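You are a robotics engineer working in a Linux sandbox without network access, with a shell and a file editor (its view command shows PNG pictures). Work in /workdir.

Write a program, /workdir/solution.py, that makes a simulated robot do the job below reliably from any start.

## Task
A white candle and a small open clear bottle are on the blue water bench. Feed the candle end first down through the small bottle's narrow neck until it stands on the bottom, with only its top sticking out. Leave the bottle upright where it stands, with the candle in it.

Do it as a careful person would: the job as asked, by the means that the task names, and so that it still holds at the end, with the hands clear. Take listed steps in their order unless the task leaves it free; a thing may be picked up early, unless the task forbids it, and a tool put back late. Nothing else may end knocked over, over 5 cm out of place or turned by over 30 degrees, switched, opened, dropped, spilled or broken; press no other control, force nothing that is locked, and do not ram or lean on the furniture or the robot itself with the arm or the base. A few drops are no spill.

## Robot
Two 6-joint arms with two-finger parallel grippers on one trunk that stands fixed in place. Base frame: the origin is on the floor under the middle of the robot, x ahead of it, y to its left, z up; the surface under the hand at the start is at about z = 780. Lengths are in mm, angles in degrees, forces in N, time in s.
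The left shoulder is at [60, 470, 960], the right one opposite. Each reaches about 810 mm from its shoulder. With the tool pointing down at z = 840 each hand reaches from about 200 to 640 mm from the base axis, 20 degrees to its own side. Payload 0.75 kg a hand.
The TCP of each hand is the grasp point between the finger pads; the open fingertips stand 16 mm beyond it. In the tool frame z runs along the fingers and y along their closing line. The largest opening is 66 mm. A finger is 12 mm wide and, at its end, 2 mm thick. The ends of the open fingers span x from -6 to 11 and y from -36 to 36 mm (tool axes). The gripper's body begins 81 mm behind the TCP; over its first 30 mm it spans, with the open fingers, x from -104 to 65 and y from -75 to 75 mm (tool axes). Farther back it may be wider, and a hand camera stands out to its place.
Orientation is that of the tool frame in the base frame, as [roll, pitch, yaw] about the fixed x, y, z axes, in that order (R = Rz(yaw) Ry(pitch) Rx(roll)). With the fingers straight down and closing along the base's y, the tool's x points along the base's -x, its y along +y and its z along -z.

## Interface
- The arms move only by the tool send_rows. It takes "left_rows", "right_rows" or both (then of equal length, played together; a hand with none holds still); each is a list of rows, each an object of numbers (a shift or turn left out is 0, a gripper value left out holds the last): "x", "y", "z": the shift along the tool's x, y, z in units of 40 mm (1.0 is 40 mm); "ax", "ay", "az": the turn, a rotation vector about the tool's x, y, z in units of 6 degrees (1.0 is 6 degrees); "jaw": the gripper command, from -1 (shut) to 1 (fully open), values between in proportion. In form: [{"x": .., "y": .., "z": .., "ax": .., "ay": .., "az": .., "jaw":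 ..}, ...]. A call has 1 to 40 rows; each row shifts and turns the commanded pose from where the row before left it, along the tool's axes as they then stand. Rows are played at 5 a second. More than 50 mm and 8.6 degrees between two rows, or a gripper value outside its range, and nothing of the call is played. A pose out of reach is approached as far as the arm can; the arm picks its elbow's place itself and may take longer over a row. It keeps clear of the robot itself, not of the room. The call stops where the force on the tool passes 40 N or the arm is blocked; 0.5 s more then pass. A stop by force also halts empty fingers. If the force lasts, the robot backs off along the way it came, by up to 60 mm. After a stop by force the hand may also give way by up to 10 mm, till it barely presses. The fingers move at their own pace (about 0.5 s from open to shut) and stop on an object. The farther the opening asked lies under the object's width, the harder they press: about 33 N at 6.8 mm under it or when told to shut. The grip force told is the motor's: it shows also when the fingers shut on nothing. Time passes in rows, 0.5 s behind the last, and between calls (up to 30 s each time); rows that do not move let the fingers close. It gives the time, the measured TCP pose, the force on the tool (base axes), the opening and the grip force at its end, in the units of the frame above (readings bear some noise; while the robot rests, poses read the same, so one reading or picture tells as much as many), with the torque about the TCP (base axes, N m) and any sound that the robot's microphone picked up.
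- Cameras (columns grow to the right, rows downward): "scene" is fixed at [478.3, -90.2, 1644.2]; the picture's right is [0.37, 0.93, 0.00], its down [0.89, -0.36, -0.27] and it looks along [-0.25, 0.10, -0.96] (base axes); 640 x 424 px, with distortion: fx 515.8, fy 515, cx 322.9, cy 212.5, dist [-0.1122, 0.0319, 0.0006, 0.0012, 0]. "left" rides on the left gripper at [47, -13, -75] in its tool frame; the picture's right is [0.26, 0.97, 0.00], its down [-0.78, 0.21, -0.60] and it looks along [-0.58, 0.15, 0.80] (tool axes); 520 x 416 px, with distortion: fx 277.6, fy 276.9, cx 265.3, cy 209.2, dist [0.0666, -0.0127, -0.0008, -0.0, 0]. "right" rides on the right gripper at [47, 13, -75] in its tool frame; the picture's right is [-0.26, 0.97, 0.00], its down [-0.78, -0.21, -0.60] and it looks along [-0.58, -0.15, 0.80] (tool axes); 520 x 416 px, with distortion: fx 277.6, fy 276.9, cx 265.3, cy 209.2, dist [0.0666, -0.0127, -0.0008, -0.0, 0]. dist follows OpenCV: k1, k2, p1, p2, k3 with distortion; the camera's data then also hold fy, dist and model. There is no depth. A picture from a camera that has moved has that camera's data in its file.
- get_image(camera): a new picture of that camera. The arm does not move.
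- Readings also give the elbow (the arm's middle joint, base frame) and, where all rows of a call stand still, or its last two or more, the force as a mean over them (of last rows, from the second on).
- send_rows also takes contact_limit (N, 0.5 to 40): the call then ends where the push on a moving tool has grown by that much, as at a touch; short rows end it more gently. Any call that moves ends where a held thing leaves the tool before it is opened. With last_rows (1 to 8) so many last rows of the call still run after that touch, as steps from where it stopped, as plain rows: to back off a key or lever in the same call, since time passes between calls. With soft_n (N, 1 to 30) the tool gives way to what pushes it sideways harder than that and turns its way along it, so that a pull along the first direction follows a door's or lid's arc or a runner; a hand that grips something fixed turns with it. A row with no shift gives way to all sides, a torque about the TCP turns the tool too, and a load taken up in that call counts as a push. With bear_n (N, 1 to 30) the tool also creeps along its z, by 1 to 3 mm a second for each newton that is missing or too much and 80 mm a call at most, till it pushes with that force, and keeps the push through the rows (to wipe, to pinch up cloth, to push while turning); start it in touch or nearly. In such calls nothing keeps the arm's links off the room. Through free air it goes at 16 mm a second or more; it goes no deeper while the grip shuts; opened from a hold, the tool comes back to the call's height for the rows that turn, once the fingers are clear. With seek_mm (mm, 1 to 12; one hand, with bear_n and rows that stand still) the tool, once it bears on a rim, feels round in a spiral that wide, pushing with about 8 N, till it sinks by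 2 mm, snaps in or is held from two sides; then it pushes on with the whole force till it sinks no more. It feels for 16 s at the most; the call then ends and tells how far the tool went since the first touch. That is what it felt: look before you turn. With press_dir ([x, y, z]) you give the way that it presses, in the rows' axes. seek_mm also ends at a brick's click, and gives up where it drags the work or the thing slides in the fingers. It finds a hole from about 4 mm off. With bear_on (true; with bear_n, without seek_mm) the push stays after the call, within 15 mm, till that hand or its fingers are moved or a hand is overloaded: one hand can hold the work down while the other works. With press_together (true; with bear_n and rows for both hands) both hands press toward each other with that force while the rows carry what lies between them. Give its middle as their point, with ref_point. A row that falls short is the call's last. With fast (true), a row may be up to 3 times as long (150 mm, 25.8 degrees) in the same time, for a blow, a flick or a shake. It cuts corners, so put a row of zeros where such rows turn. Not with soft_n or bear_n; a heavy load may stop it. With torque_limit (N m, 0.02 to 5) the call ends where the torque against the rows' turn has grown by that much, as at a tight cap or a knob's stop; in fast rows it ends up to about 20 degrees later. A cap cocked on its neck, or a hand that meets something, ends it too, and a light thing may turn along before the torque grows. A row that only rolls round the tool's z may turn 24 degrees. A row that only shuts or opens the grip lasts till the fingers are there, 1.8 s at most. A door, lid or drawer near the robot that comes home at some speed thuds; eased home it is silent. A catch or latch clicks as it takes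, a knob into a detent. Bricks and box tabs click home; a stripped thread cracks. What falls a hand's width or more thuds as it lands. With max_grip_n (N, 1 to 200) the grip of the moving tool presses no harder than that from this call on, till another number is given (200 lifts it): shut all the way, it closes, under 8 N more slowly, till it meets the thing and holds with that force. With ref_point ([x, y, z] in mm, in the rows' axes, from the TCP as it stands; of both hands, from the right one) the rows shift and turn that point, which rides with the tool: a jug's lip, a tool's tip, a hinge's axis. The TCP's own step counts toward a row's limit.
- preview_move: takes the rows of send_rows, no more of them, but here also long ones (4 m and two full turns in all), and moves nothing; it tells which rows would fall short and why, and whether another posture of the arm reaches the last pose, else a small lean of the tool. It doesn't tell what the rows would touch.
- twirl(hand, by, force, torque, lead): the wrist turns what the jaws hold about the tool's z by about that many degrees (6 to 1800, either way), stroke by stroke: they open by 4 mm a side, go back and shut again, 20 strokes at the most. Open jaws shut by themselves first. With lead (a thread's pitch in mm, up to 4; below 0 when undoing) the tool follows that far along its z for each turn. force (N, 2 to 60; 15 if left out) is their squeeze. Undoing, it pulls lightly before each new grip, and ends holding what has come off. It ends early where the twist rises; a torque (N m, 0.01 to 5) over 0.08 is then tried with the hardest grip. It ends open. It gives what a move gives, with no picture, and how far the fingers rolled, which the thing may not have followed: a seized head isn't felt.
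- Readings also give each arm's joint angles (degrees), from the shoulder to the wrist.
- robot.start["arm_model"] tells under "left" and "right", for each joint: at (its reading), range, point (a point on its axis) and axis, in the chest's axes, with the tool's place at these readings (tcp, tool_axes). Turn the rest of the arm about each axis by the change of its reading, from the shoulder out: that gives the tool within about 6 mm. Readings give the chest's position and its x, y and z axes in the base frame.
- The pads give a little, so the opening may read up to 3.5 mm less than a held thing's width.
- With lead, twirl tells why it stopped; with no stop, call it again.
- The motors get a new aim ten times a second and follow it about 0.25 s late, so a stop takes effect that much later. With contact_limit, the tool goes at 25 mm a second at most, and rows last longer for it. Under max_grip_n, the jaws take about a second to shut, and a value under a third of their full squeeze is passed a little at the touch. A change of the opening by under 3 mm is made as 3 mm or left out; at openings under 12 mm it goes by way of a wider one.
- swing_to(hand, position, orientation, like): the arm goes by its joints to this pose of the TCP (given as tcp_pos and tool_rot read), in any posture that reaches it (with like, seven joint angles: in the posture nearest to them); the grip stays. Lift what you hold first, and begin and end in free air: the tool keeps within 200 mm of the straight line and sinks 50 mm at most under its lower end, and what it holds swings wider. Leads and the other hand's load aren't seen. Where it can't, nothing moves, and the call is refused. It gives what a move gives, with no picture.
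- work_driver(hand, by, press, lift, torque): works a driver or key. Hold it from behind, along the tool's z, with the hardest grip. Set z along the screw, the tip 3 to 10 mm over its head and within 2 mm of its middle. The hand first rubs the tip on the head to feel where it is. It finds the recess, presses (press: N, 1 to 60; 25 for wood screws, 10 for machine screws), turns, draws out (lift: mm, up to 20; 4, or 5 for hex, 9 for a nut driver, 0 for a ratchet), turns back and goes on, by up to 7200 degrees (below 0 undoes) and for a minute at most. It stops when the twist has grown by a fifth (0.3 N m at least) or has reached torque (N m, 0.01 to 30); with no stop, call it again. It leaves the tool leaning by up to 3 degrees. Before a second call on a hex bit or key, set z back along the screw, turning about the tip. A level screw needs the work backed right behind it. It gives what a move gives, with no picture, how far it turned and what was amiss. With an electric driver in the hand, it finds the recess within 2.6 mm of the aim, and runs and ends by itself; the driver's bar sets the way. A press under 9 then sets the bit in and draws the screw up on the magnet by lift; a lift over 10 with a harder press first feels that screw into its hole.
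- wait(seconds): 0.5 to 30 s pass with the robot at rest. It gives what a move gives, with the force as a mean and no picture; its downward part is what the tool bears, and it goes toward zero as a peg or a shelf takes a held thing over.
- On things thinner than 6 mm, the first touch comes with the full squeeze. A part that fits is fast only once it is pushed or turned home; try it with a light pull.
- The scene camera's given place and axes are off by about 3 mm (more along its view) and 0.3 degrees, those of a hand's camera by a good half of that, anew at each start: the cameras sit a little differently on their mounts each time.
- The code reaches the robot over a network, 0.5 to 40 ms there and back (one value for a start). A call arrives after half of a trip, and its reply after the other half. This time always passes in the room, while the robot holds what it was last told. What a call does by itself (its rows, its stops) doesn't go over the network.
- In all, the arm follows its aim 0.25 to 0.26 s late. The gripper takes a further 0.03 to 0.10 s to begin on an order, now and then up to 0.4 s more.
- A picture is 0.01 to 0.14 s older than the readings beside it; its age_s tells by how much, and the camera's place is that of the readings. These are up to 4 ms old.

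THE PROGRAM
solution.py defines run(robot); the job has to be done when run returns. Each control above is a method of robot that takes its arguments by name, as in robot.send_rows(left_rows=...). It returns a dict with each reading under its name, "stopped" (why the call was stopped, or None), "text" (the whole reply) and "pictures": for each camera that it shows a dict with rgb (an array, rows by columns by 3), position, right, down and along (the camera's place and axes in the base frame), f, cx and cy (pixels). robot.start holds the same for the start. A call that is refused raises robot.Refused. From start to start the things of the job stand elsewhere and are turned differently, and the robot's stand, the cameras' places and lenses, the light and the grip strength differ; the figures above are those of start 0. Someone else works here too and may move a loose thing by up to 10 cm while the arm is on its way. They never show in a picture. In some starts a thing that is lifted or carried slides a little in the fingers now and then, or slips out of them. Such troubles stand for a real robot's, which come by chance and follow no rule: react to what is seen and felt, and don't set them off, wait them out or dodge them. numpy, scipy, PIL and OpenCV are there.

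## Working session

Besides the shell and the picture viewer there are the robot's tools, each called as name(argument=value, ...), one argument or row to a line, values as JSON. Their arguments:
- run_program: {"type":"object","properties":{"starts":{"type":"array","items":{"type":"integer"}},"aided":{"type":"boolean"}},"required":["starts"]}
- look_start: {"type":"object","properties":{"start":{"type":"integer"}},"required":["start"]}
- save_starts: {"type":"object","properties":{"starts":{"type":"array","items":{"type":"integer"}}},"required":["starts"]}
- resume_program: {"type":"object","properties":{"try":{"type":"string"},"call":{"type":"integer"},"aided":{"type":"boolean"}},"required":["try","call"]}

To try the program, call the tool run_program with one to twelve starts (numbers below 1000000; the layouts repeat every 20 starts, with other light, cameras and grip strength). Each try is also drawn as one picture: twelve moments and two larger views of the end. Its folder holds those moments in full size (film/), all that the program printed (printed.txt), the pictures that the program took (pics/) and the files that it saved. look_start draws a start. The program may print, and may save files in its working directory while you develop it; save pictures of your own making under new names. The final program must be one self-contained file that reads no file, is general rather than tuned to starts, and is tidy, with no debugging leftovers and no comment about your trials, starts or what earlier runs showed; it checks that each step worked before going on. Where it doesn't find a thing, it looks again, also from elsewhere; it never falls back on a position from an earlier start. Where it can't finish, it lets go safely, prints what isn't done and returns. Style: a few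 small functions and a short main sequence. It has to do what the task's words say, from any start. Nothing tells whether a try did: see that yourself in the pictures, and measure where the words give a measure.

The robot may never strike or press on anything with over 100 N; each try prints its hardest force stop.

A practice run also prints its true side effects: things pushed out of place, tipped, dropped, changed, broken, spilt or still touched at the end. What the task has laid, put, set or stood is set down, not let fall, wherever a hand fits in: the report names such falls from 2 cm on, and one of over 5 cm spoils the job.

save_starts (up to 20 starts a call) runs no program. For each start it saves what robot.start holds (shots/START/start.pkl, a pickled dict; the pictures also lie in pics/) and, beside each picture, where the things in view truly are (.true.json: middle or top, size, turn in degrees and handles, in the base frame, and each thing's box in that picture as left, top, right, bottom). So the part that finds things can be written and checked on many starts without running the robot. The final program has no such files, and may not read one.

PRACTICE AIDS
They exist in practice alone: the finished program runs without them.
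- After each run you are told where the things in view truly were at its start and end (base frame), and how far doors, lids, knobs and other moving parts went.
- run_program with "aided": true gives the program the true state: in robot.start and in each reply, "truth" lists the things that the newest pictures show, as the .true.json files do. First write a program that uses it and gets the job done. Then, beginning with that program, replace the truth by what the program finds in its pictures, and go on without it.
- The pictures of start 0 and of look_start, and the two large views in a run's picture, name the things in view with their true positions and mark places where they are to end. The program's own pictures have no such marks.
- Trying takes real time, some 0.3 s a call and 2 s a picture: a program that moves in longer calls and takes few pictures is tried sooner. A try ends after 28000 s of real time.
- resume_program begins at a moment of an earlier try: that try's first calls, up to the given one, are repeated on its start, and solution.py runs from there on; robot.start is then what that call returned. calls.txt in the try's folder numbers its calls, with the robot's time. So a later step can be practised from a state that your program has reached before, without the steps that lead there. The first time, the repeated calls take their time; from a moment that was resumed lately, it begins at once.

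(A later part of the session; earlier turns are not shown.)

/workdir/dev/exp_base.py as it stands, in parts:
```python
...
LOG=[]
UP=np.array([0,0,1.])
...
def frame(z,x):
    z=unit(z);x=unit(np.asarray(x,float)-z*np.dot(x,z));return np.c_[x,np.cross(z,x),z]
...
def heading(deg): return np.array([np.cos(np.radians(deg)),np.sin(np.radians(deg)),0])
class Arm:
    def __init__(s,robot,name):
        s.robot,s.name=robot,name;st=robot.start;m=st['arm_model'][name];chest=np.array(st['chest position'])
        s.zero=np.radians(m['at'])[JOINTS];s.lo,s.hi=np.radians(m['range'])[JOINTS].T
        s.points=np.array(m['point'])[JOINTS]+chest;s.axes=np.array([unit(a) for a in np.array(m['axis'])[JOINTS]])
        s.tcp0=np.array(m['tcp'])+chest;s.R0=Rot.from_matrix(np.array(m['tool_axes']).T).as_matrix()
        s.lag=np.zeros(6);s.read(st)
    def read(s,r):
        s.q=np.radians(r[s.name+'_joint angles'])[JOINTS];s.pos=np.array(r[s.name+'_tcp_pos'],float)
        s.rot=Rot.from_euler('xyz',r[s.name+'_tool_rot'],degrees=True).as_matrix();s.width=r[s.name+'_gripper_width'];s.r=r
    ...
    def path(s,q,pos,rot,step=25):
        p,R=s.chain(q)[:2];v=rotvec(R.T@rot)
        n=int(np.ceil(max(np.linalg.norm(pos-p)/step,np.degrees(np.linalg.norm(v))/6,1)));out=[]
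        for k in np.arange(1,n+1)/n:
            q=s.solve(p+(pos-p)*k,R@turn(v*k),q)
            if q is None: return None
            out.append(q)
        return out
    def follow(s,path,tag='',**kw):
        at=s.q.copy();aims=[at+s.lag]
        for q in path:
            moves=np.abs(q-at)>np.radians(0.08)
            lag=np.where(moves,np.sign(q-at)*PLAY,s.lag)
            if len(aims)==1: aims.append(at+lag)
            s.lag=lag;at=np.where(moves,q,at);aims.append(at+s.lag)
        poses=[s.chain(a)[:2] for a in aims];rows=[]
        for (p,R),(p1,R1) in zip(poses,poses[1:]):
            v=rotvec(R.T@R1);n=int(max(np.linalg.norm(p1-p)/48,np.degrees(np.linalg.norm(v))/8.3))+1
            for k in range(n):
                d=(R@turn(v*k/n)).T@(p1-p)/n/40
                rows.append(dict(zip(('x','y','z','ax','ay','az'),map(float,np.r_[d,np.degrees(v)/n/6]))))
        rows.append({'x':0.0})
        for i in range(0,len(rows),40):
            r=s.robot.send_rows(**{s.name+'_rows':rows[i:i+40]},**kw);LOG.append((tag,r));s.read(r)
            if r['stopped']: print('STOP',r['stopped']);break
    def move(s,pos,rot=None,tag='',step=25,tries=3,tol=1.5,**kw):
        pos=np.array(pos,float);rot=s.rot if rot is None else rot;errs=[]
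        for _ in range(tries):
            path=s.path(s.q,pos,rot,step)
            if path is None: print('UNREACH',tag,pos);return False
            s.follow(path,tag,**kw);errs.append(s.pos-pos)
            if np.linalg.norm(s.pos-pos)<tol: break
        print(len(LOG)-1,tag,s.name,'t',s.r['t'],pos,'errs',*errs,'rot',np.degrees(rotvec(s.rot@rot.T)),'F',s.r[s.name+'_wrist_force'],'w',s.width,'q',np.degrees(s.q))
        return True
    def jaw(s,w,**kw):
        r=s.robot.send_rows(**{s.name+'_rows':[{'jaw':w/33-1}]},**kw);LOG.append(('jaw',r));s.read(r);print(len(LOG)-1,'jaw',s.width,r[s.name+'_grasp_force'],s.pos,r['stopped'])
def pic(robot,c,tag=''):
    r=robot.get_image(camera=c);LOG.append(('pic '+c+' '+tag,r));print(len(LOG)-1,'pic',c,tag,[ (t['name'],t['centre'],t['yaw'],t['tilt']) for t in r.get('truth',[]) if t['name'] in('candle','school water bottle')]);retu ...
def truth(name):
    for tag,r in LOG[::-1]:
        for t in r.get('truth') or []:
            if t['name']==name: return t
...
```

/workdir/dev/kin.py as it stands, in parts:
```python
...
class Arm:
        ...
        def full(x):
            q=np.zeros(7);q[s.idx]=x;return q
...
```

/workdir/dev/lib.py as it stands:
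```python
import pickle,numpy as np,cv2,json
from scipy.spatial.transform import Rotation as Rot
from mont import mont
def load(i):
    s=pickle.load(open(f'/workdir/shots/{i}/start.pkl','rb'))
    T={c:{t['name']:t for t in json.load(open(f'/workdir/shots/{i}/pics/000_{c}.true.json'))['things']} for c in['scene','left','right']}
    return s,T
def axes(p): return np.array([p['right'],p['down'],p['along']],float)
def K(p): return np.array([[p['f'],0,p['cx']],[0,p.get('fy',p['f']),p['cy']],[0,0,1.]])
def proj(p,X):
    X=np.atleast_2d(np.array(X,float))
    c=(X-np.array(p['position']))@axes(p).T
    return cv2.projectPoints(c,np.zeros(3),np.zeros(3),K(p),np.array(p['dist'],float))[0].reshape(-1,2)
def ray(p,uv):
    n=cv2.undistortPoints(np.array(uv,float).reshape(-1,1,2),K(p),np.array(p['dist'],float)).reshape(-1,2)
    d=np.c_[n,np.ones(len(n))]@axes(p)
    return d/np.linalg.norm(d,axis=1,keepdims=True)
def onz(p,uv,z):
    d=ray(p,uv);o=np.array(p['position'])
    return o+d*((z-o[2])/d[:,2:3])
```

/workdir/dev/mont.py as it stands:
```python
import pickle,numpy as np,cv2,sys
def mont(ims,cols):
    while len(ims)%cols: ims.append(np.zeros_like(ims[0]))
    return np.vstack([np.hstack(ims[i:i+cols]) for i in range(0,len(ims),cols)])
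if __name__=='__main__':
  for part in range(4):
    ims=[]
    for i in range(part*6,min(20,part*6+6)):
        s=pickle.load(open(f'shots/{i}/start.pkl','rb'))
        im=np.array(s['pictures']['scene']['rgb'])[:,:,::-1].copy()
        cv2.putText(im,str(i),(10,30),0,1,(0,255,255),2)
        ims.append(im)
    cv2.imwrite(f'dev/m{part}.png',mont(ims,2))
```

View /workdir/dev/v.png

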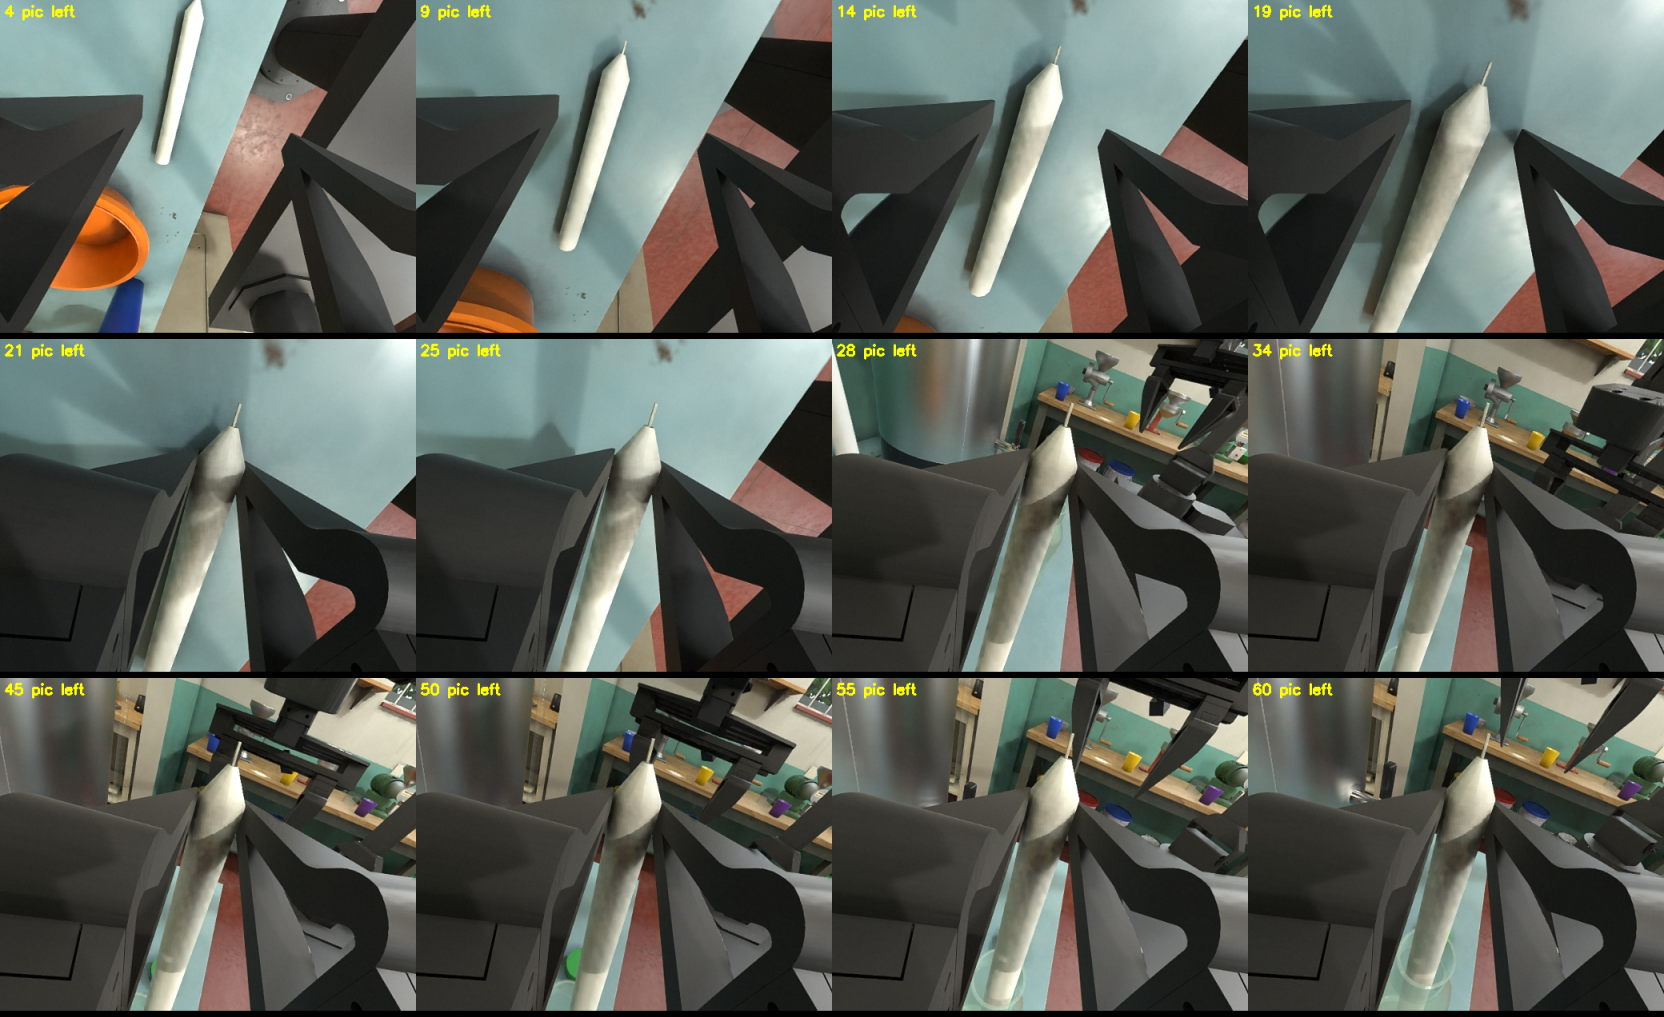

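View /workdir/dev/v2.png

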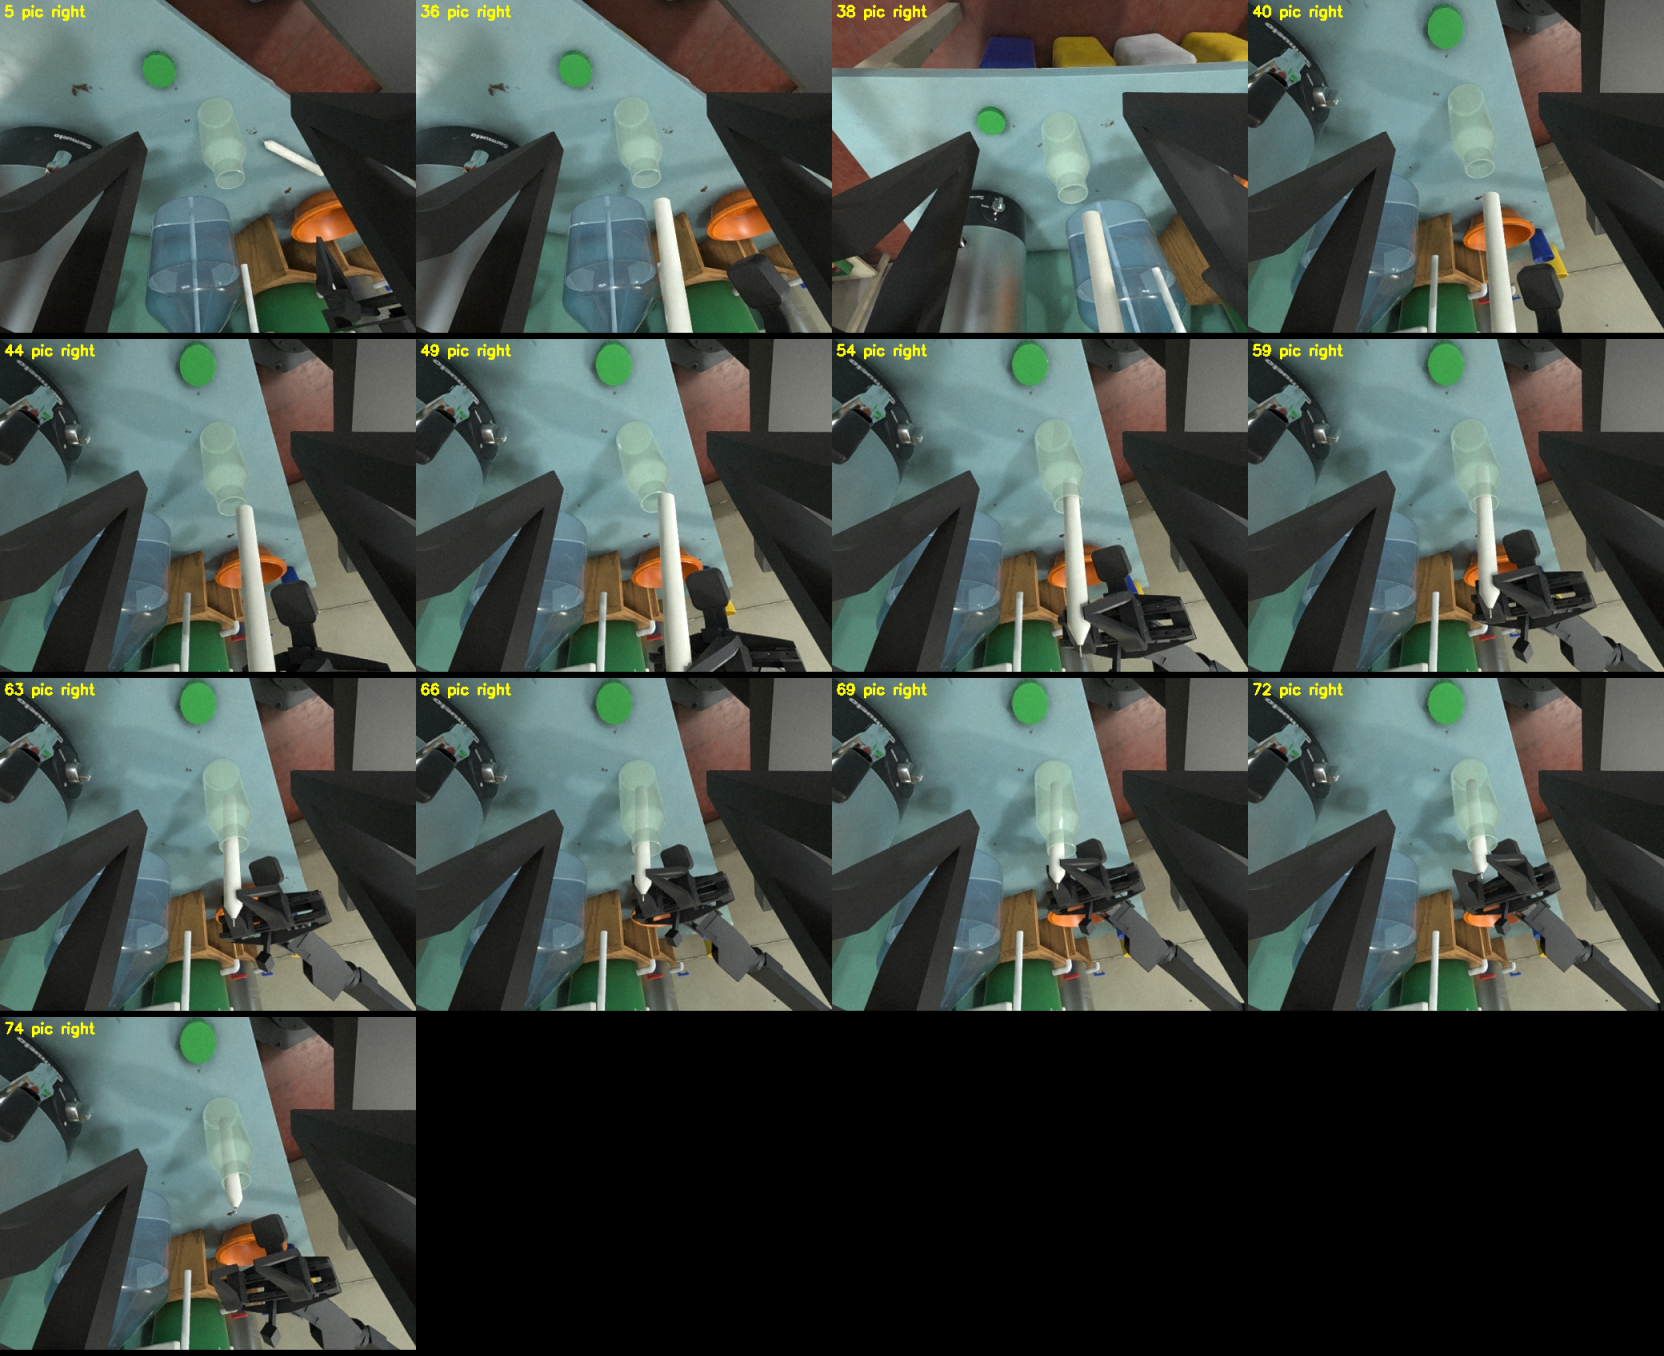

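```bash
cd /workdir; cat > dev/e4.py <<'E'
def main(robot,L,R):
    global PLAY
    rng=np.random.default_rng(1)
    R.move([250,-330,1060],tag='away',tries=1)
    G=frame(-UP,[0,-1,0]);H=frame(heading(-82),UP)
    L.move([370,60,1000],G,'over',tries=1)
    base=PLAY.copy()
    for name,c,rot in (('H',np.array([370,-60,1110.]),H),('G',np.array([370,50,900.]),G)):
        L.move([370,60,1080] if name=='H' else [370,60,1000],rot,'turn',tries=1);L.move(c,rot,'go')
        for scale,ramp in ((1,1),(0.75,1),(1,4),(0.8,4)):
            PLAY=base*scale;L.ramp=ramp;E=[];Q=[]
            for k in range(10):
                tgt=c+rng.normal(size=3)*4
                for it in range(2):
                    q0=L.q.copy();path=L.path(L.q,tgt,rot);L.follow(path)
                    E.append(np.linalg.norm(L.pos-tgt));Q.append(np.degrees((L.q-path[-1])*np.sign(path[-1]-q0)))
                    LOG[-1][1]['dq']=(name,scale,ramp,it,q0,path[-1],L.q.copy())
            E=np.array(E).reshape(-1,2);print(name,scale,ramp,'err',E.mean(0),E.max(0),'overshoot x100',100*np.mean(Q,0),'sd',100*np.std(Q,0))
E
python3 - <<'E'
s=open('/workdir/dev/exp_base.py').read()
s=s.replace("if len(aims)==1: aims.append(at+lag)","if len(aims)==1: aims+=[at+s.lag+(lag-s.lag)*(k+1)/s.ramp for k in range(s.ramp)]").replace("s.lag=np.zeros(6);","s.lag=np.zeros(6);s.ramp=1;")
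open('/workdir/dev/exp_base.py','w').write(s)
E
cat dev/exp_base.py dev/e4.py > solution.py
```

```text
(no output)
```

run_program(
  starts=[2,23,47],
  aided=true,
)

```text
start 2: the program ran to its end; ended at 251 s after 169 calls; force stops 0; side effects: none; picture: runs/006_start2/film.png
truly, at the start (base frame, mm): candle middle [370.0, 120.0, 789.0], turned 0.0 degrees; school bottle top [370.0, -103.0, 784.0], turned 92.0 degrees; school water bottle middle [370.0, -103.0, 860.0], turned 92.0 degrees; urn tap lever middle [485.0, -290.0, 953.0], turned to 0.0 degrees (shut 0.0, open 60.0); bottle cap middle [350.0, -220.0, 788.0], turned -90.0 degrees; catch basin middle [470.0, 370.0, 815.0], turned 134.0 degrees; urn heat dial middle [532.0, -230.0, 831.0], turned to 180.0 degrees (shut 180.0, open 0.0); bottled water with its pump middle [657.0, 40.0, 960.0], turned -90.0 degrees; hand-wash bucket middle [677.0, 370.0, 1080.0], turned -90.0 degrees; bucket riser middle [700.0, 370.0, 870.0], turned -90.0 degrees; urn middle [615.0, -290.0, 975.0], turned -90.0 degrees; blue drinking cup middle [371.0, 570.0, 833.0], turned -12.0 degrees
truly, at the end (base frame, mm): candle middle [370.0, 120.0, 789.0], turned 0.0 degrees; school bottle top [370.0, -103.0, 784.0], turned 92.0 degrees; school water bottle middle [370.0, -103.0, 860.0], turned 92.0 degrees; urn tap lever middle [485.0, -290.0, 953.0], turned to 0.0 degrees (shut 0.0, open 60.0); bottle cap middle [350.0, -220.0, 788.0], turned -90.0 degrees; bottled water with its pump middle [657.0, 40.0, 960.0], turned -90.0 degrees; urn heat dial middle [532.0, -230.0, 831.0], turned to 180.0 degrees (shut 180.0, open 0.0); catch basin middle [470.0, 370.0, 815.0], turned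 134.0 degrees; urn middle [615.0, -290.0, 975.0], turned -90.0 degrees
truly, parts that move: urn tap lever turns from 0 (shut) to 60 (open) degrees: 0 at the start, 0 to 0 on the way, 0 at the end; urn heat dial turns from 180 (shut) to 0 (open) degrees: 180 at the start, 180 to 180 on the way, 180 at the end
1 away right t 2.5 [ 250. -330. 1060.] errs [-0.3 -0.9  1. ] rot [ 0.6 -0.2 -0.1] F [10.6, 8.2, 4.1] w 66.0 q [ 36.1 -23.5 113.1   0.2  90.3  36.2]
2 over left t 6.7 [ 370.   60. 1000.] errs [ 1.9  1.  -4.6] rot [ 0.5 -0.1 -0. ] F [-16.8, 22.4, -9.1] w 66.0 q [ 52.8  33.7  52.6  -0.4  93.9 142.8]
3 turn left t 10.8 [ 370.   60. 1080.] errs [-0.4  0.8  0.7] rot [-0.2  0.4  0.2] F [0.9, -2.5, 6.1] w 66.0 q [ 36.9   8.5 115.5 119.4  54.2  46.5]
5 go left t 13.8 [ 370.  -60. 1110.] errs [-1.6  0.5 -2.1] [-0.2 -1.  -0.1] rot [ 0.  -0.2 -0.3] F [-12.4, 13.4, -0.8] w 66.0 q [ 49.6  20.   91.8 120.2  38.7  53.2]
H 1 1 err [2.1 2.1] [2.9 4.6] overshoot x100 [ 5.3 -0.5 14.8 36.1  8.   3.9] sd [13.  13.8 22.6 51.3 21.8 49.2]
H 0.75 1 err [3.7 1.7] [7.4 3.3] overshoot x100 [ -2.7 -14.5   3.9  15.    1.4  -3.3] sd [ 9.7 27.3 23.3 41.1 21.1 40.6]
H 1 4 err [1.8 2.5] [4.4 4.6] overshoot x100 [ 0.5  0.7  7.5 49.3 19.4 30. ] sd [10.3 14.6 26.5 43.9 25.9 51.3]
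H 0.8 4 err [3.5 1.8] [6.4 3.1] overshoot x100 [  1.6 -15.9   5.4  15.5   9.8   2.1] sd [12.1 18.9 16.4 40.8 25.9 38.4]
86 turn left t 131.9 [ 370.   60. 1000.] errs [ 0.3  1.4 -0.7] rot [0.2 0.4 0. ] F [-15.3, 20.1, -8.6] w 66.0 q [ 52.7  33.4  52.5   0.2  94.4 142.7]
89 go left t 137.8 [370.  50. 900.] errs [-0.9 -0.7 -2.3] [-0.2  0.  -4.7] [0.9 0.3 0.8] rot [ 0.1 -0.1  0.1] F [1.3, -3.9, -7.0] w 66.0 q [ 53.5  37.2  64.8  -0.1  78.  143.6]
G 1 1 err [3.5 2.6] [5.8 4.8] overshoot x100 [  2.2 -10.7  33.9  38.5  27.4  15.5] sd [ 9.  19.1 31.8 27.1 26.5 24.5]
G 0.75 1 err [4.5 1.8] [9.  3.5] overshoot x100 [ -3.1 -17.4  15.9  27.   11.2   9.2] sd [13.8 27.1 28.6 12.4 28.2 16.9]
G 1 4 err [3.1 3. ] [4.7 4.8] overshoot x100 [ 2.5 -1.  17.9 38.   5.7  4.6] sd [11.3 18.  26.9 16.  31.5 30.5]
G 0.8 4 err [4.4 2.5] [7.  6.8] overshoot x100 [ -1.7 -22.5  10.7  22.1  13.8   6.2] sd [ 6.2 31.8 28.6 34.1 26.8 16.4]

start 23: the program ran to its end; ended at 254 s after 168 calls; force stops 0; side effects: none; picture: runs/006_start23/film.png
truly, at the start (base frame, mm): candle middle [420.0, 120.0, 789.0], turned 0.0 degrees; school bottle top [402.0, -97.0, 784.0], turned -100.0 degrees; school water bottle middle [402.0, -97.0, 860.0], turned -100.0 degrees; bottle cap middle [400.0, -220.0, 788.0], turned -90.0 degrees; urn tap lever middle [535.0, -290.0, 953.0], turned to 0.0 degrees (shut 0.0, open 60.0); urn heat dial middle [582.0, -230.0, 831.0], turned to 180.0 degrees (shut 180.0, open 0.0); hand-wash bucket tap middle [595.0, 370.0, 1009.0], turned to 0.0 degrees (shut 0.0, open 90.0); catch basin middle [520.0, 370.0, 815.0], turned 134.0 degrees; urn middle [665.0, -290.0, 975.0], turned -90.0 degrees; bottled water with its pump middle [707.0, 40.0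, 960.0], turned -90.0 degrees
truly, at the end (base frame, mm): candle middle [420.0, 120.0, 789.0], turned 0.0 degrees; school bottle top [402.0, -97.0, 784.0], turned -100.0 degrees; school water bottle middle [402.0, -97.0, 860.0], turned -100.0 degrees; bottle cap middle [400.0, -220.0, 788.0], turned -90.0 degrees; urn tap lever middle [535.0, -290.0, 953.0], turned to 0.0 degrees (shut 0.0, open 60.0); urn heat dial middle [582.0, -230.0, 831.0], turned to 180.0 degrees (shut 180.0, open 0.0); bottled water with its pump middle [707.0, 40.0, 960.0], turned -90.0 degrees; catch basin middle [520.0, 370.0, 815.0], turned 134.0 degrees; hand-wash bucket tap middle [595.0, 370.0, 1009.0], turned to 0.0 degrees (shut 0.0, open 90.0)
truly, parts that move: urn tap lever turns from 0 (shut) to 60 (open) degrees: 0 at the start, 0 to 0 on the way, 0 at the end; urn heat dial turns from 180 (shut) to 0 (open) degrees: 180 at the start, 180 to 180 on the way, 180 at the end; hand-wash bucket tap turns from 0 (shut) to 90 (open) degrees: 0 at the start, 0 to 0 on the way, 0 at the end
1 away right t 3.0 [ 250. -330. 1060.] errs [-0.3 -3.4  1. ] rot [ 0.3 -0.5 -0. ] F [9.4, 8.7, 3.5] w 65.9 q [ 36.  -23.6 113.2  -0.3  90.6  35.8]
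2 over left t 7.1 [ 370.   60. 1000.] errs [-1.3 -1.7 -4.3] rot [ 0.3  0.6 -0.2] F [-16.1, 20.9, -7.6] w 65.9 q [ 53.   34.   52.1   0.4  94.4 142.8]
3 turn left t 11.3 [ 370.   60. 1080.] errs [ 2.6  2.7 -1.3] rot [-0.  -0.2  0.2] F [1.6, -1.6, 6.6] w 65.9 q [ 36.4   8.8 115.4 119.2  54.5  46. ]
6 go left t 15.7 [ 370.  -60. 1110.] errs [-2.7 -1.8 -0.8] [2.9 1.4 2.1] [-1.  -0.1 -2.7] rot [0.3 0.1 0. ] F [13.3, -13.6, -2.7] w 65.9 q [ 49.8  19.8  92.5 120.7  38.4  52.8]
H 1 1 err [3.2 3. ] [5.7 5.1] overshoot x100 [ 3.3 -3.6 12.1 30.2 22.7 16.4] sd [11.5 13.8 22.5 38.2 22.4 35.5]
H 0.75 1 err [3.2 1.7] [6.1 2.8] overshoot x100 [ -0.5 -14.3  -0.6  18.5  14.2   3.9] sd [ 8.9 19.8 15.5 34.2 15.6 35.2]
H 1 4 err [2.6 3.2] [4.7 7.1] overshoot x100 [ 9.5  2.8 18.7 36.2 28.7 18.7] sd [13.5 14.8 29.4 59.1 23.8 50. ]
H 0.8 4 err [3.8 1.9] [7.7 3.5] overshoot x100 [  3.6 -12.1  -1.   13.1  12.2  -0.3] sd [13.1 23.1 24.1 43.1 21.6 42.1]
87 turn left t 136.1 [ 370.   60. 1000.] errs [0.2 0.  3. ] rot [-0.3 -0.1  0. ] F [-14.7, 19.7, -8.5] w 65.9 q [ 52.8  33.1  52.2   0.2  94.3 142.8]
88 go left t 138.6 [370.  50. 900.] errs [ 0.4 -0.9 -0.5] rot [ 0.   0.2 -0.1] F [2.7, -2.5, 5.1] w 65.9 q [ 53.5  37.5  64.5   0.2  78.1 143.4]
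G 1 1 err [3.5 3.3] [5.4 5.2] overshoot x100 [ 9.6 -1.3 36.2 41.  28.6 13.2] sd [11.7 18.1 39.  22.2 32.2 17.5]
G 0.75 1 err [4.2 2.1] [7.5 4. ] overshoot x100 [  4.8 -14.7  16.9  32.3  16.4   1.6] sd [10.3 20.1 26.6 14.3 26.8 19.6]
G 1 4 err [3.4 3.6] [7.2 5.3] overshoot x100 [ 5.8 -6.  30.1 34.2 18.1 -0.5] sd [ 8.3 27.5 58.  20.4 42.7 21.3]
G 0.8 4 err [4.2 3.3] [6.5 6.5] overshoot x100 [  8.1 -20.3  11.4  26.7  19.2   0.6] sd [11.2 26.4 34.  21.6 26.9 17.5]

start 47: the program ran to its end; ended at 249 s after 168 calls; force stops 0; side effects: none; picture: runs/006_start47/film.png
truly, at the start (base frame, mm): candle middle [370.0, 120.0, 789.0], turned 0.0 degrees; school bottle top [365.0, -93.0, 784.0], turned -83.0 degrees; school water bottle middle [365.0, -93.0, 860.0], turned -83.0 degrees; bottle cap middle [350.0, -220.0, 788.0], turned -90.0 degrees; urn heat dial middle [532.0, -230.0, 831.0], turned to 180.0 degrees (shut 180.0, open 0.0); catch basin middle [470.0, 370.0, 815.0], turned 134.0 degrees; urn middle [615.0, -290.0, 975.0], turned -90.0 degrees; bottled water with its pump middle [657.0, 40.0, 960.0], turned -90.0 degrees; hand-wash bucket middle [677.0, 370.0, 1080.0], turned -90.0 degrees
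truly, at the end (base frame, mm): candle middle [370.0, 120.0, 789.0], turned 0.0 degrees; school bottle top [365.0, -93.0, 784.0], turned -83.0 degrees; school water bottle middle [365.0, -93.0, 860.0], turned -83.0 degrees; urn tap lever middle [485.0, -290.0, 953.0], turned to 0.0 degrees (shut 0.0, open 60.0); bottle cap middle [350.0, -220.0, 788.0], turned -90.0 degrees; bottled water with its pump middle [657.0, 40.0, 960.0], turned -90.0 degrees; urn heat dial middle [532.0, -230.0, 831.0], turned to 180.0 degrees (shut 180.0, open 0.0); catch basin middle [470.0, 370.0, 815.0], turned 134.0 degrees; urn middle [615.0, -290.0, 975.0], turned -90.0 degrees
truly, parts that move: urn heat dial turns from 180 (shut) to 0 (open) degrees: 180 at the start, 180 to 180 on the way, 180 at the end; urn tap lever turns from 0 (shut) to 60 (open) degrees: 0 at the start, 0 to 0 on the way, 0 at the end
1 away right t 2.8 [ 250. -330. 1060.] errs [-0.9 -2.   3.1] rot [ 0.5 -0.2  0.1] F [9.1, 8.7, 5.5] w 66.1 q [ 35.9 -23.5 112.7   0.3  91.1  35.8]
2 over left t 6.9 [ 370.   60. 1000.] errs [ 0.6 -0.9 -3.3] rot [ 0.   0.7 -0.2] F [-15.3, 21.4, -7.7] w 66.1 q [ 52.7  34.1  51.9   0.5  94.5 142.5]
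3 turn left t 11.0 [ 370.   60. 1080.] errs [-1.1  2.5  0.3] rot [-0.1 -0.3  0.2] F [0.6, -2.6, 6.2] w 66.1 q [ 36.8   8.3 115.9 119.5  54.4  45.7]
6 go left t 15.5 [ 370.  -60. 1110.] errs [ 2.5 -0.2 -0.8] [ 0.  -1.  -1.8] [-2.8 -1.   0. ] rot [-0.2 -0.1 -0. ] F [11.6, -14.5, -3.4] w 66.1 q [ 50.   19.7  92.5 121.4  38.4  52.1]
H 1 1 err [2.5 3.1] [7.9 6.5] overshoot x100 [ 2.1 -8.  12.9 34.1 21.1 14.1] sd [12.6 12.1 20.5 44.4 33.4 22.8]
H 0.75 1 err [4.  2.8] [8.2 5.5] overshoot x100 [ -0.7 -17.7   2.6  18.5  13.1   9.4] sd [10.1 32.8 22.7 36.3 16.  40.2]
H 1 4 err [2.4 2.5] [3.7 4.2] overshoot x100 [ 4.3 -4.  24.7 44.3 22.8 29.8] sd [14.4 15.2 30.5 51.2 27.2 46.1]
H 0.8 4 err [5.  2.1] [9.4 4.1] overshoot x100 [  2.  -14.7   3.5  39.3   2.7  31.3] sd [12.5 23.  25.  42.4 16.9 35.6]
87 turn left t 133.2 [ 370.   60. 1000.] errs [-0.5  0.4  0.4] rot [0.1 0.  0.1] F [-13.7, 20.5, -8.1] w 66.1 q [ 53.   33.2  52.6   0.   94.2 143. ]
88 go left t 135.8 [370.  50. 900.] errs [-0.8  0.6 -0.1] rot [ 0.2 -0.3 -0.3] F [1.9, -2.3, 5.4] w 66.1 q [ 53.7  37.   65.3  -0.3  77.7 143.5]
G 1 1 err [3.1 3.8] [6.9 7. ] overshoot x100 [ 1.  -3.6 43.4 46.  32.7  7.5] sd [12.5 20.6 43.7 19.1 33.2 20.9]
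G 0.75 1 err [4.6 2.6] [9.  3.4] overshoot x100 [ -0.5 -21.9   9.5  18.   -0.1   7.7] sd [11.1 38.1 33.5 21.1 32.8 20.8]
G 1 4 err [4.2 3.9] [6.5 7.2] overshoot x100 [ 0.8 -4.2 50.8 32.8 27.7 10.5] sd [15.7 16.9 37.9 22.1 34.  19. ]
G 0.8 4 err [3.2 2.6] [9.1 4.9] overshoot x100 [ -4.8 -19.    2.6  20.   -2.1   4.6] sd [14.4 24.1 36.3 23.4 24.4 18.8]
```

```bash
cd /workdir; cat > dev/a4.py <<'E'
from lib import *
np.set_printoptions(precision=2,suppress=True,linewidth=170)
PLAY=np.array([0.16,1.1,0.55,0.35,0.3,0.2])
D=[]
for run in ['006_start2','006_start23','006_start47']:
    L=pickle.load(open(f'runs/{run}/log.pkl','rb'));lag=np.zeros(6)
    for t,r in L:
        if 'dq' not in r: lag=np.full(6,np.nan);continue
        name,sc,ramp,it,q0,q1,q2=r['dq'];d=np.degrees(q1-q0);mv=np.abs(d)>.08
        new=np.where(mv,np.sign(d)*PLAY*sc,lag)
        for j in range(6):
            if not np.isnan(lag[j]): D.append((name=='H',ramp,j,d[j],new[j]-lag[j],np.degrees(q2-q0)[j],mv[j]))
        lag=new
D=np.array(D,float)
for H in (1,0):
  for j in range(6):
    o=f'H{H} j{j} '
    for ramp in (1,4):
        S=D[(D[:,0]==H)&(D[:,2]==j)&(D[:,1]==ramp)]
        rev=(np.abs(S[:,4])>PLAY[j])&(S[:,6]>0);same=(np.abs(S[:,4])<PLAY[j])&(S[:,6]>0);no=S[:,6]==0
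        sg=np.sign(S[:,3]);lost=(S[:,3]+S[:,4]-S[:,5])*sg
        moved=np.abs(S[:,5])>.15
        o+=f'| r{ramp} rev lost {lost[rev&moved].mean():.2f}+-{lost[rev&moved].std():.2f} same {lost[same].mean():.2f}+-{lost[same].std():.2f} still {S[no,5].std():.2f} '
    print(o)
E
python3 dev/a4.py 2>/dev/null
```

```text
H1 j0 | r1 rev lost 0.21+-0.09 same -0.00+-0.11 still 0.09 | r4 rev lost 0.22+-0.12 same -0.09+-0.12 still 0.10 
H1 j1 | r1 rev lost 2.25+-0.20 same 0.02+-0.17 still 0.07 | r4 rev lost 2.23+-0.16 same 0.01+-0.17 still 0.15 
H1 j2 | r1 rev lost 0.86+-0.22 same -0.10+-0.18 still 0.16 | r4 rev lost 0.76+-0.23 same -0.00+-0.23 still 0.20 
H1 j3 | r1 rev lost 0.21+-0.33 same -0.09+-0.41 still 0.30 | r4 rev lost 0.16+-0.42 same -0.16+-0.43 still 0.65 
H1 j4 | r1 rev lost 0.29+-0.17 same -0.10+-0.22 still 0.24 | r4 rev lost 0.33+-0.24 same -0.14+-0.21 still 0.18 
H1 j5 | r1 rev lost 0.20+-0.39 same -0.09+-0.36 still 0.34 | r4 rev lost 0.10+-0.46 same -0.23+-0.40 still 0.36 
H0 j0 | r1 rev lost 0.22+-0.12 same -0.01+-0.14 still 0.10 | r4 rev lost 0.19+-0.10 same -0.02+-0.11 still 0.10 
H0 j1 | r1 rev lost 2.29+-0.22 same 0.03+-0.22 still 0.12 | r4 rev lost 2.28+-0.26 same 0.07+-0.23 still 0.15 
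H0 j2 | r1 rev lost 0.61+-0.31 same -0.14+-0.35 still 0.21 | r4 rev lost 0.63+-0.32 same -0.06+-0.45 still 0.19 
H0 j3 | r1 rev lost 0.25+-0.15 same nan+-nan still 0.31 | r4 rev lost 0.29+-0.19 same nan+-nan still 0.27 
H0 j4 | r1 rev lost 0.16+-0.20 same -0.07+-0.28 still 0.31 | r4 rev lost 0.28+-0.29 same -0.06+-0.31 still 0.29 
H0 j5 | r1 rev lost 0.24+-0.20 same -0.12+-0.22 still 0.18 | r4 rev lost 0.22+-0.18 same -0.03+-0.19 still 0.22 
```

```bash
cd /workdir; sed -i 's/^PLAY=.*/PLAY=np.radians([0.1,1.1,0.38,0.1,0.14,0.1])/' dev/exp_base.py; cat > dev/a5.py <<'E'
from lib import *
L=pickle.load(open('runs/005_start2/log.pkl','rb'));ims=[]
def feats(rgb):
    f=cv2.GaussianBlur(rgb.astype(np.float32),(0,0),0.7)+4
    R,G,B=np.log(f).transpose(2,0,1)
    return G-B,R-G,(R+G+B)/3
def vis(x,lo,hi): return cv2.cvtColor(np.clip((x-lo)/(hi-lo)*255,0,255).astype(np.uint8),cv2.COLOR_GRAY2BGR)
rows=[]
for i,c in [(38,(292,195)),(44,(278,170)),(59,(285,180))]:
    rgb=np.array(L[i][1]['pictures']['right']['rgb']);a,b,l=feats(rgb)
    row=[rgb[:,:,::-1],vis(a,-.1,.2),vis(b,-.4,0.1),vis(l,4.7,5.5)]
    rows+= [cv2.resize(x[c[1]-75:c[1]+75,c[0]-55:c[0]+55],None,fx=3,fy=3,interpolation=cv2.INTER_CUBIC) for x in row]
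cv2.imwrite('dev/v.png',mont(rows,4))
E
python3 dev/a5.py
```

```text
(no output)
```

View /workdir/dev/v.png

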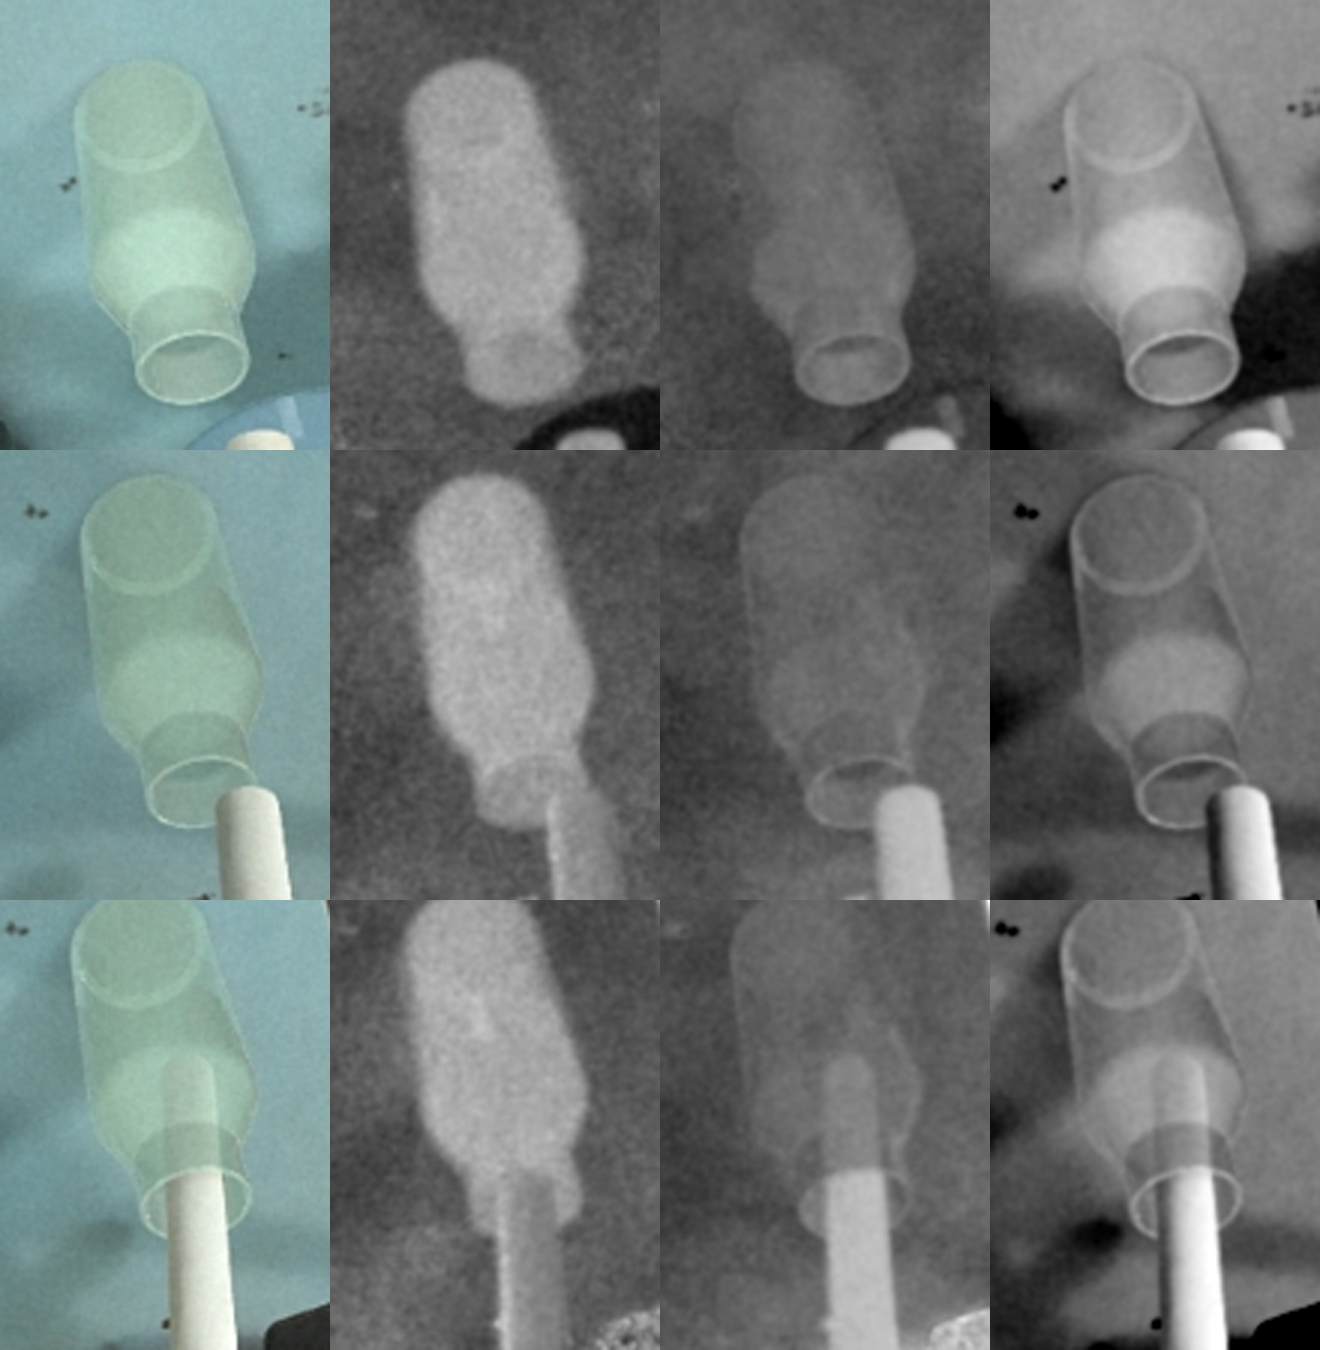

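```bash
cd /workdir; python3 - <<'E'
s=open('dev/exp_base.py').read()
s=s.replace("LOG=[]","LOG=[]\nOUT=open('out.txt','w')\nimport builtins\ndef print(*a): builtins.print(*a,file=OUT,flush=True)")
s=s.replace("tries=3,tol=1.5","tries=3,tol=2.2")
s=s.replace("if np.linalg.norm(s.pos-pos)<tol: break","if np.linalg.norm(s.pos-pos)<tol or s.r['stopped']: break")
open('dev/exp_base.py','w').write(s)
E
cat > dev/e5.py <<'E'
def main(robot,L,R):
    C=lambda:np.array(truth('candle')['centre']);Bo=lambda:np.array(truth('school water bottle')['centre'])
    def obs(a,dist=170,z=1060,tilt=10):
        u=heading(a);zt=u*np.sin(np.radians(tilt))-UP*np.cos(np.radians(tilt))
        R.move(np.r_[Bo()[:2],z]-dist*u,frame(zt,-u),'obs',tries=1)
    G=frame(-UP,[0,-1,0])
    L.move([260,330,1080],G,'park',tries=1);R.move([250,-330,1080],tag='park',tries=1)
    pic(robot,'scene','survey');pic(robot,'left','survey');pic(robot,'right','survey')
    def grasp(off):
        for z in (960,880,830):
            g=C()+[0,off,0];L.move([g[0],g[1]+(30 if z>900 else 0),z],G,str(z),tries=1);pic(robot,'left',f'hover')
            if z==880: L.jaw(50)
        g=C()+[0,off,0]
        L.move([g[0],g[1],815],G,'815')
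        L.move([L.pos[0],L.pos[1],786],G,'touch',tries=1,step=5)
        pic(robot,'left','down');L.jaw(0);pic(robot,'left','shut');return g
    if C()[1]-70-Bo()[1]<115:
        grasp(0);L.move(L.pos+[0,0,25],G,'lift',tries=1);L.move(L.pos+[0,50,0],G,'shift',tries=1);L.move(np.r_[L.pos[:2],790],G,'lay',tries=1,step=5);L.jaw(50);L.move(L.pos+[0,0,100],G,'up',tries=1)
    g=grasp(-70)
    if L.width<10: return
    az=np.degrees(np.arctan2(Bo()[1]-470,Bo()[0]-60))-22;H=frame(heading(az),UP)
    L.move([g[0]-10,g[1]+20,900],G,'lift',tries=1);pic(robot,'left','held')
    if L.width<10: pic(robot,'scene','lost');return
    L.move([g[0]-10,g[1]+30,1040],H,'turn',tries=1);pic(robot,'left','held')
    if L.width<10: pic(robot,'scene','lost');return
    L.move([g[0],g[1],1145],H,'up',tries=1);pic(robot,'scene','up')
    obs(15)
    L.move(np.r_[Bo()[:2],1145],H,'above');pic(robot,'left','held')
    if L.width<10: pic(robot,'scene','lost');return
    pic(robot,'right','A');obs(80);pic(robot,'right','B')
    d=C()-L.pos-6*H[:,2]
    L.move(np.r_[Bo()[:2],1130]-(6*H[:,2]+d*1.7)*[1,1,0],H,'above')
    pic(robot,'right','B');obs(15);pic(robot,'right','A')
    for z in (1090,1020,966):
        d=C()-L.pos-6*H[:,2]
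        L.move(np.r_[Bo()[:2],z]-(6*H[:,2]+d*(0.5+1.2*(z-966)/165))*[1,1,0],H,'in',step=8,tries=1)
        pic(robot,'right','A');pic(robot,'left','in')
    obs(80);pic(robot,'right','B')
    L.move(L.pos-[0,0,14],H,'seat',step=4,tries=1)
    L.jaw(40);L.move(L.pos-50*H[:,2]+[0,0,10],H,'out',tries=1);L.move(L.pos+[0,0,100],H,'out',tries=1);pic(robot,'right','end');pic(robot,'scene','end')
E
cat dev/exp_base.py dev/e5.py > solution.py
```

```text
(no output)
```

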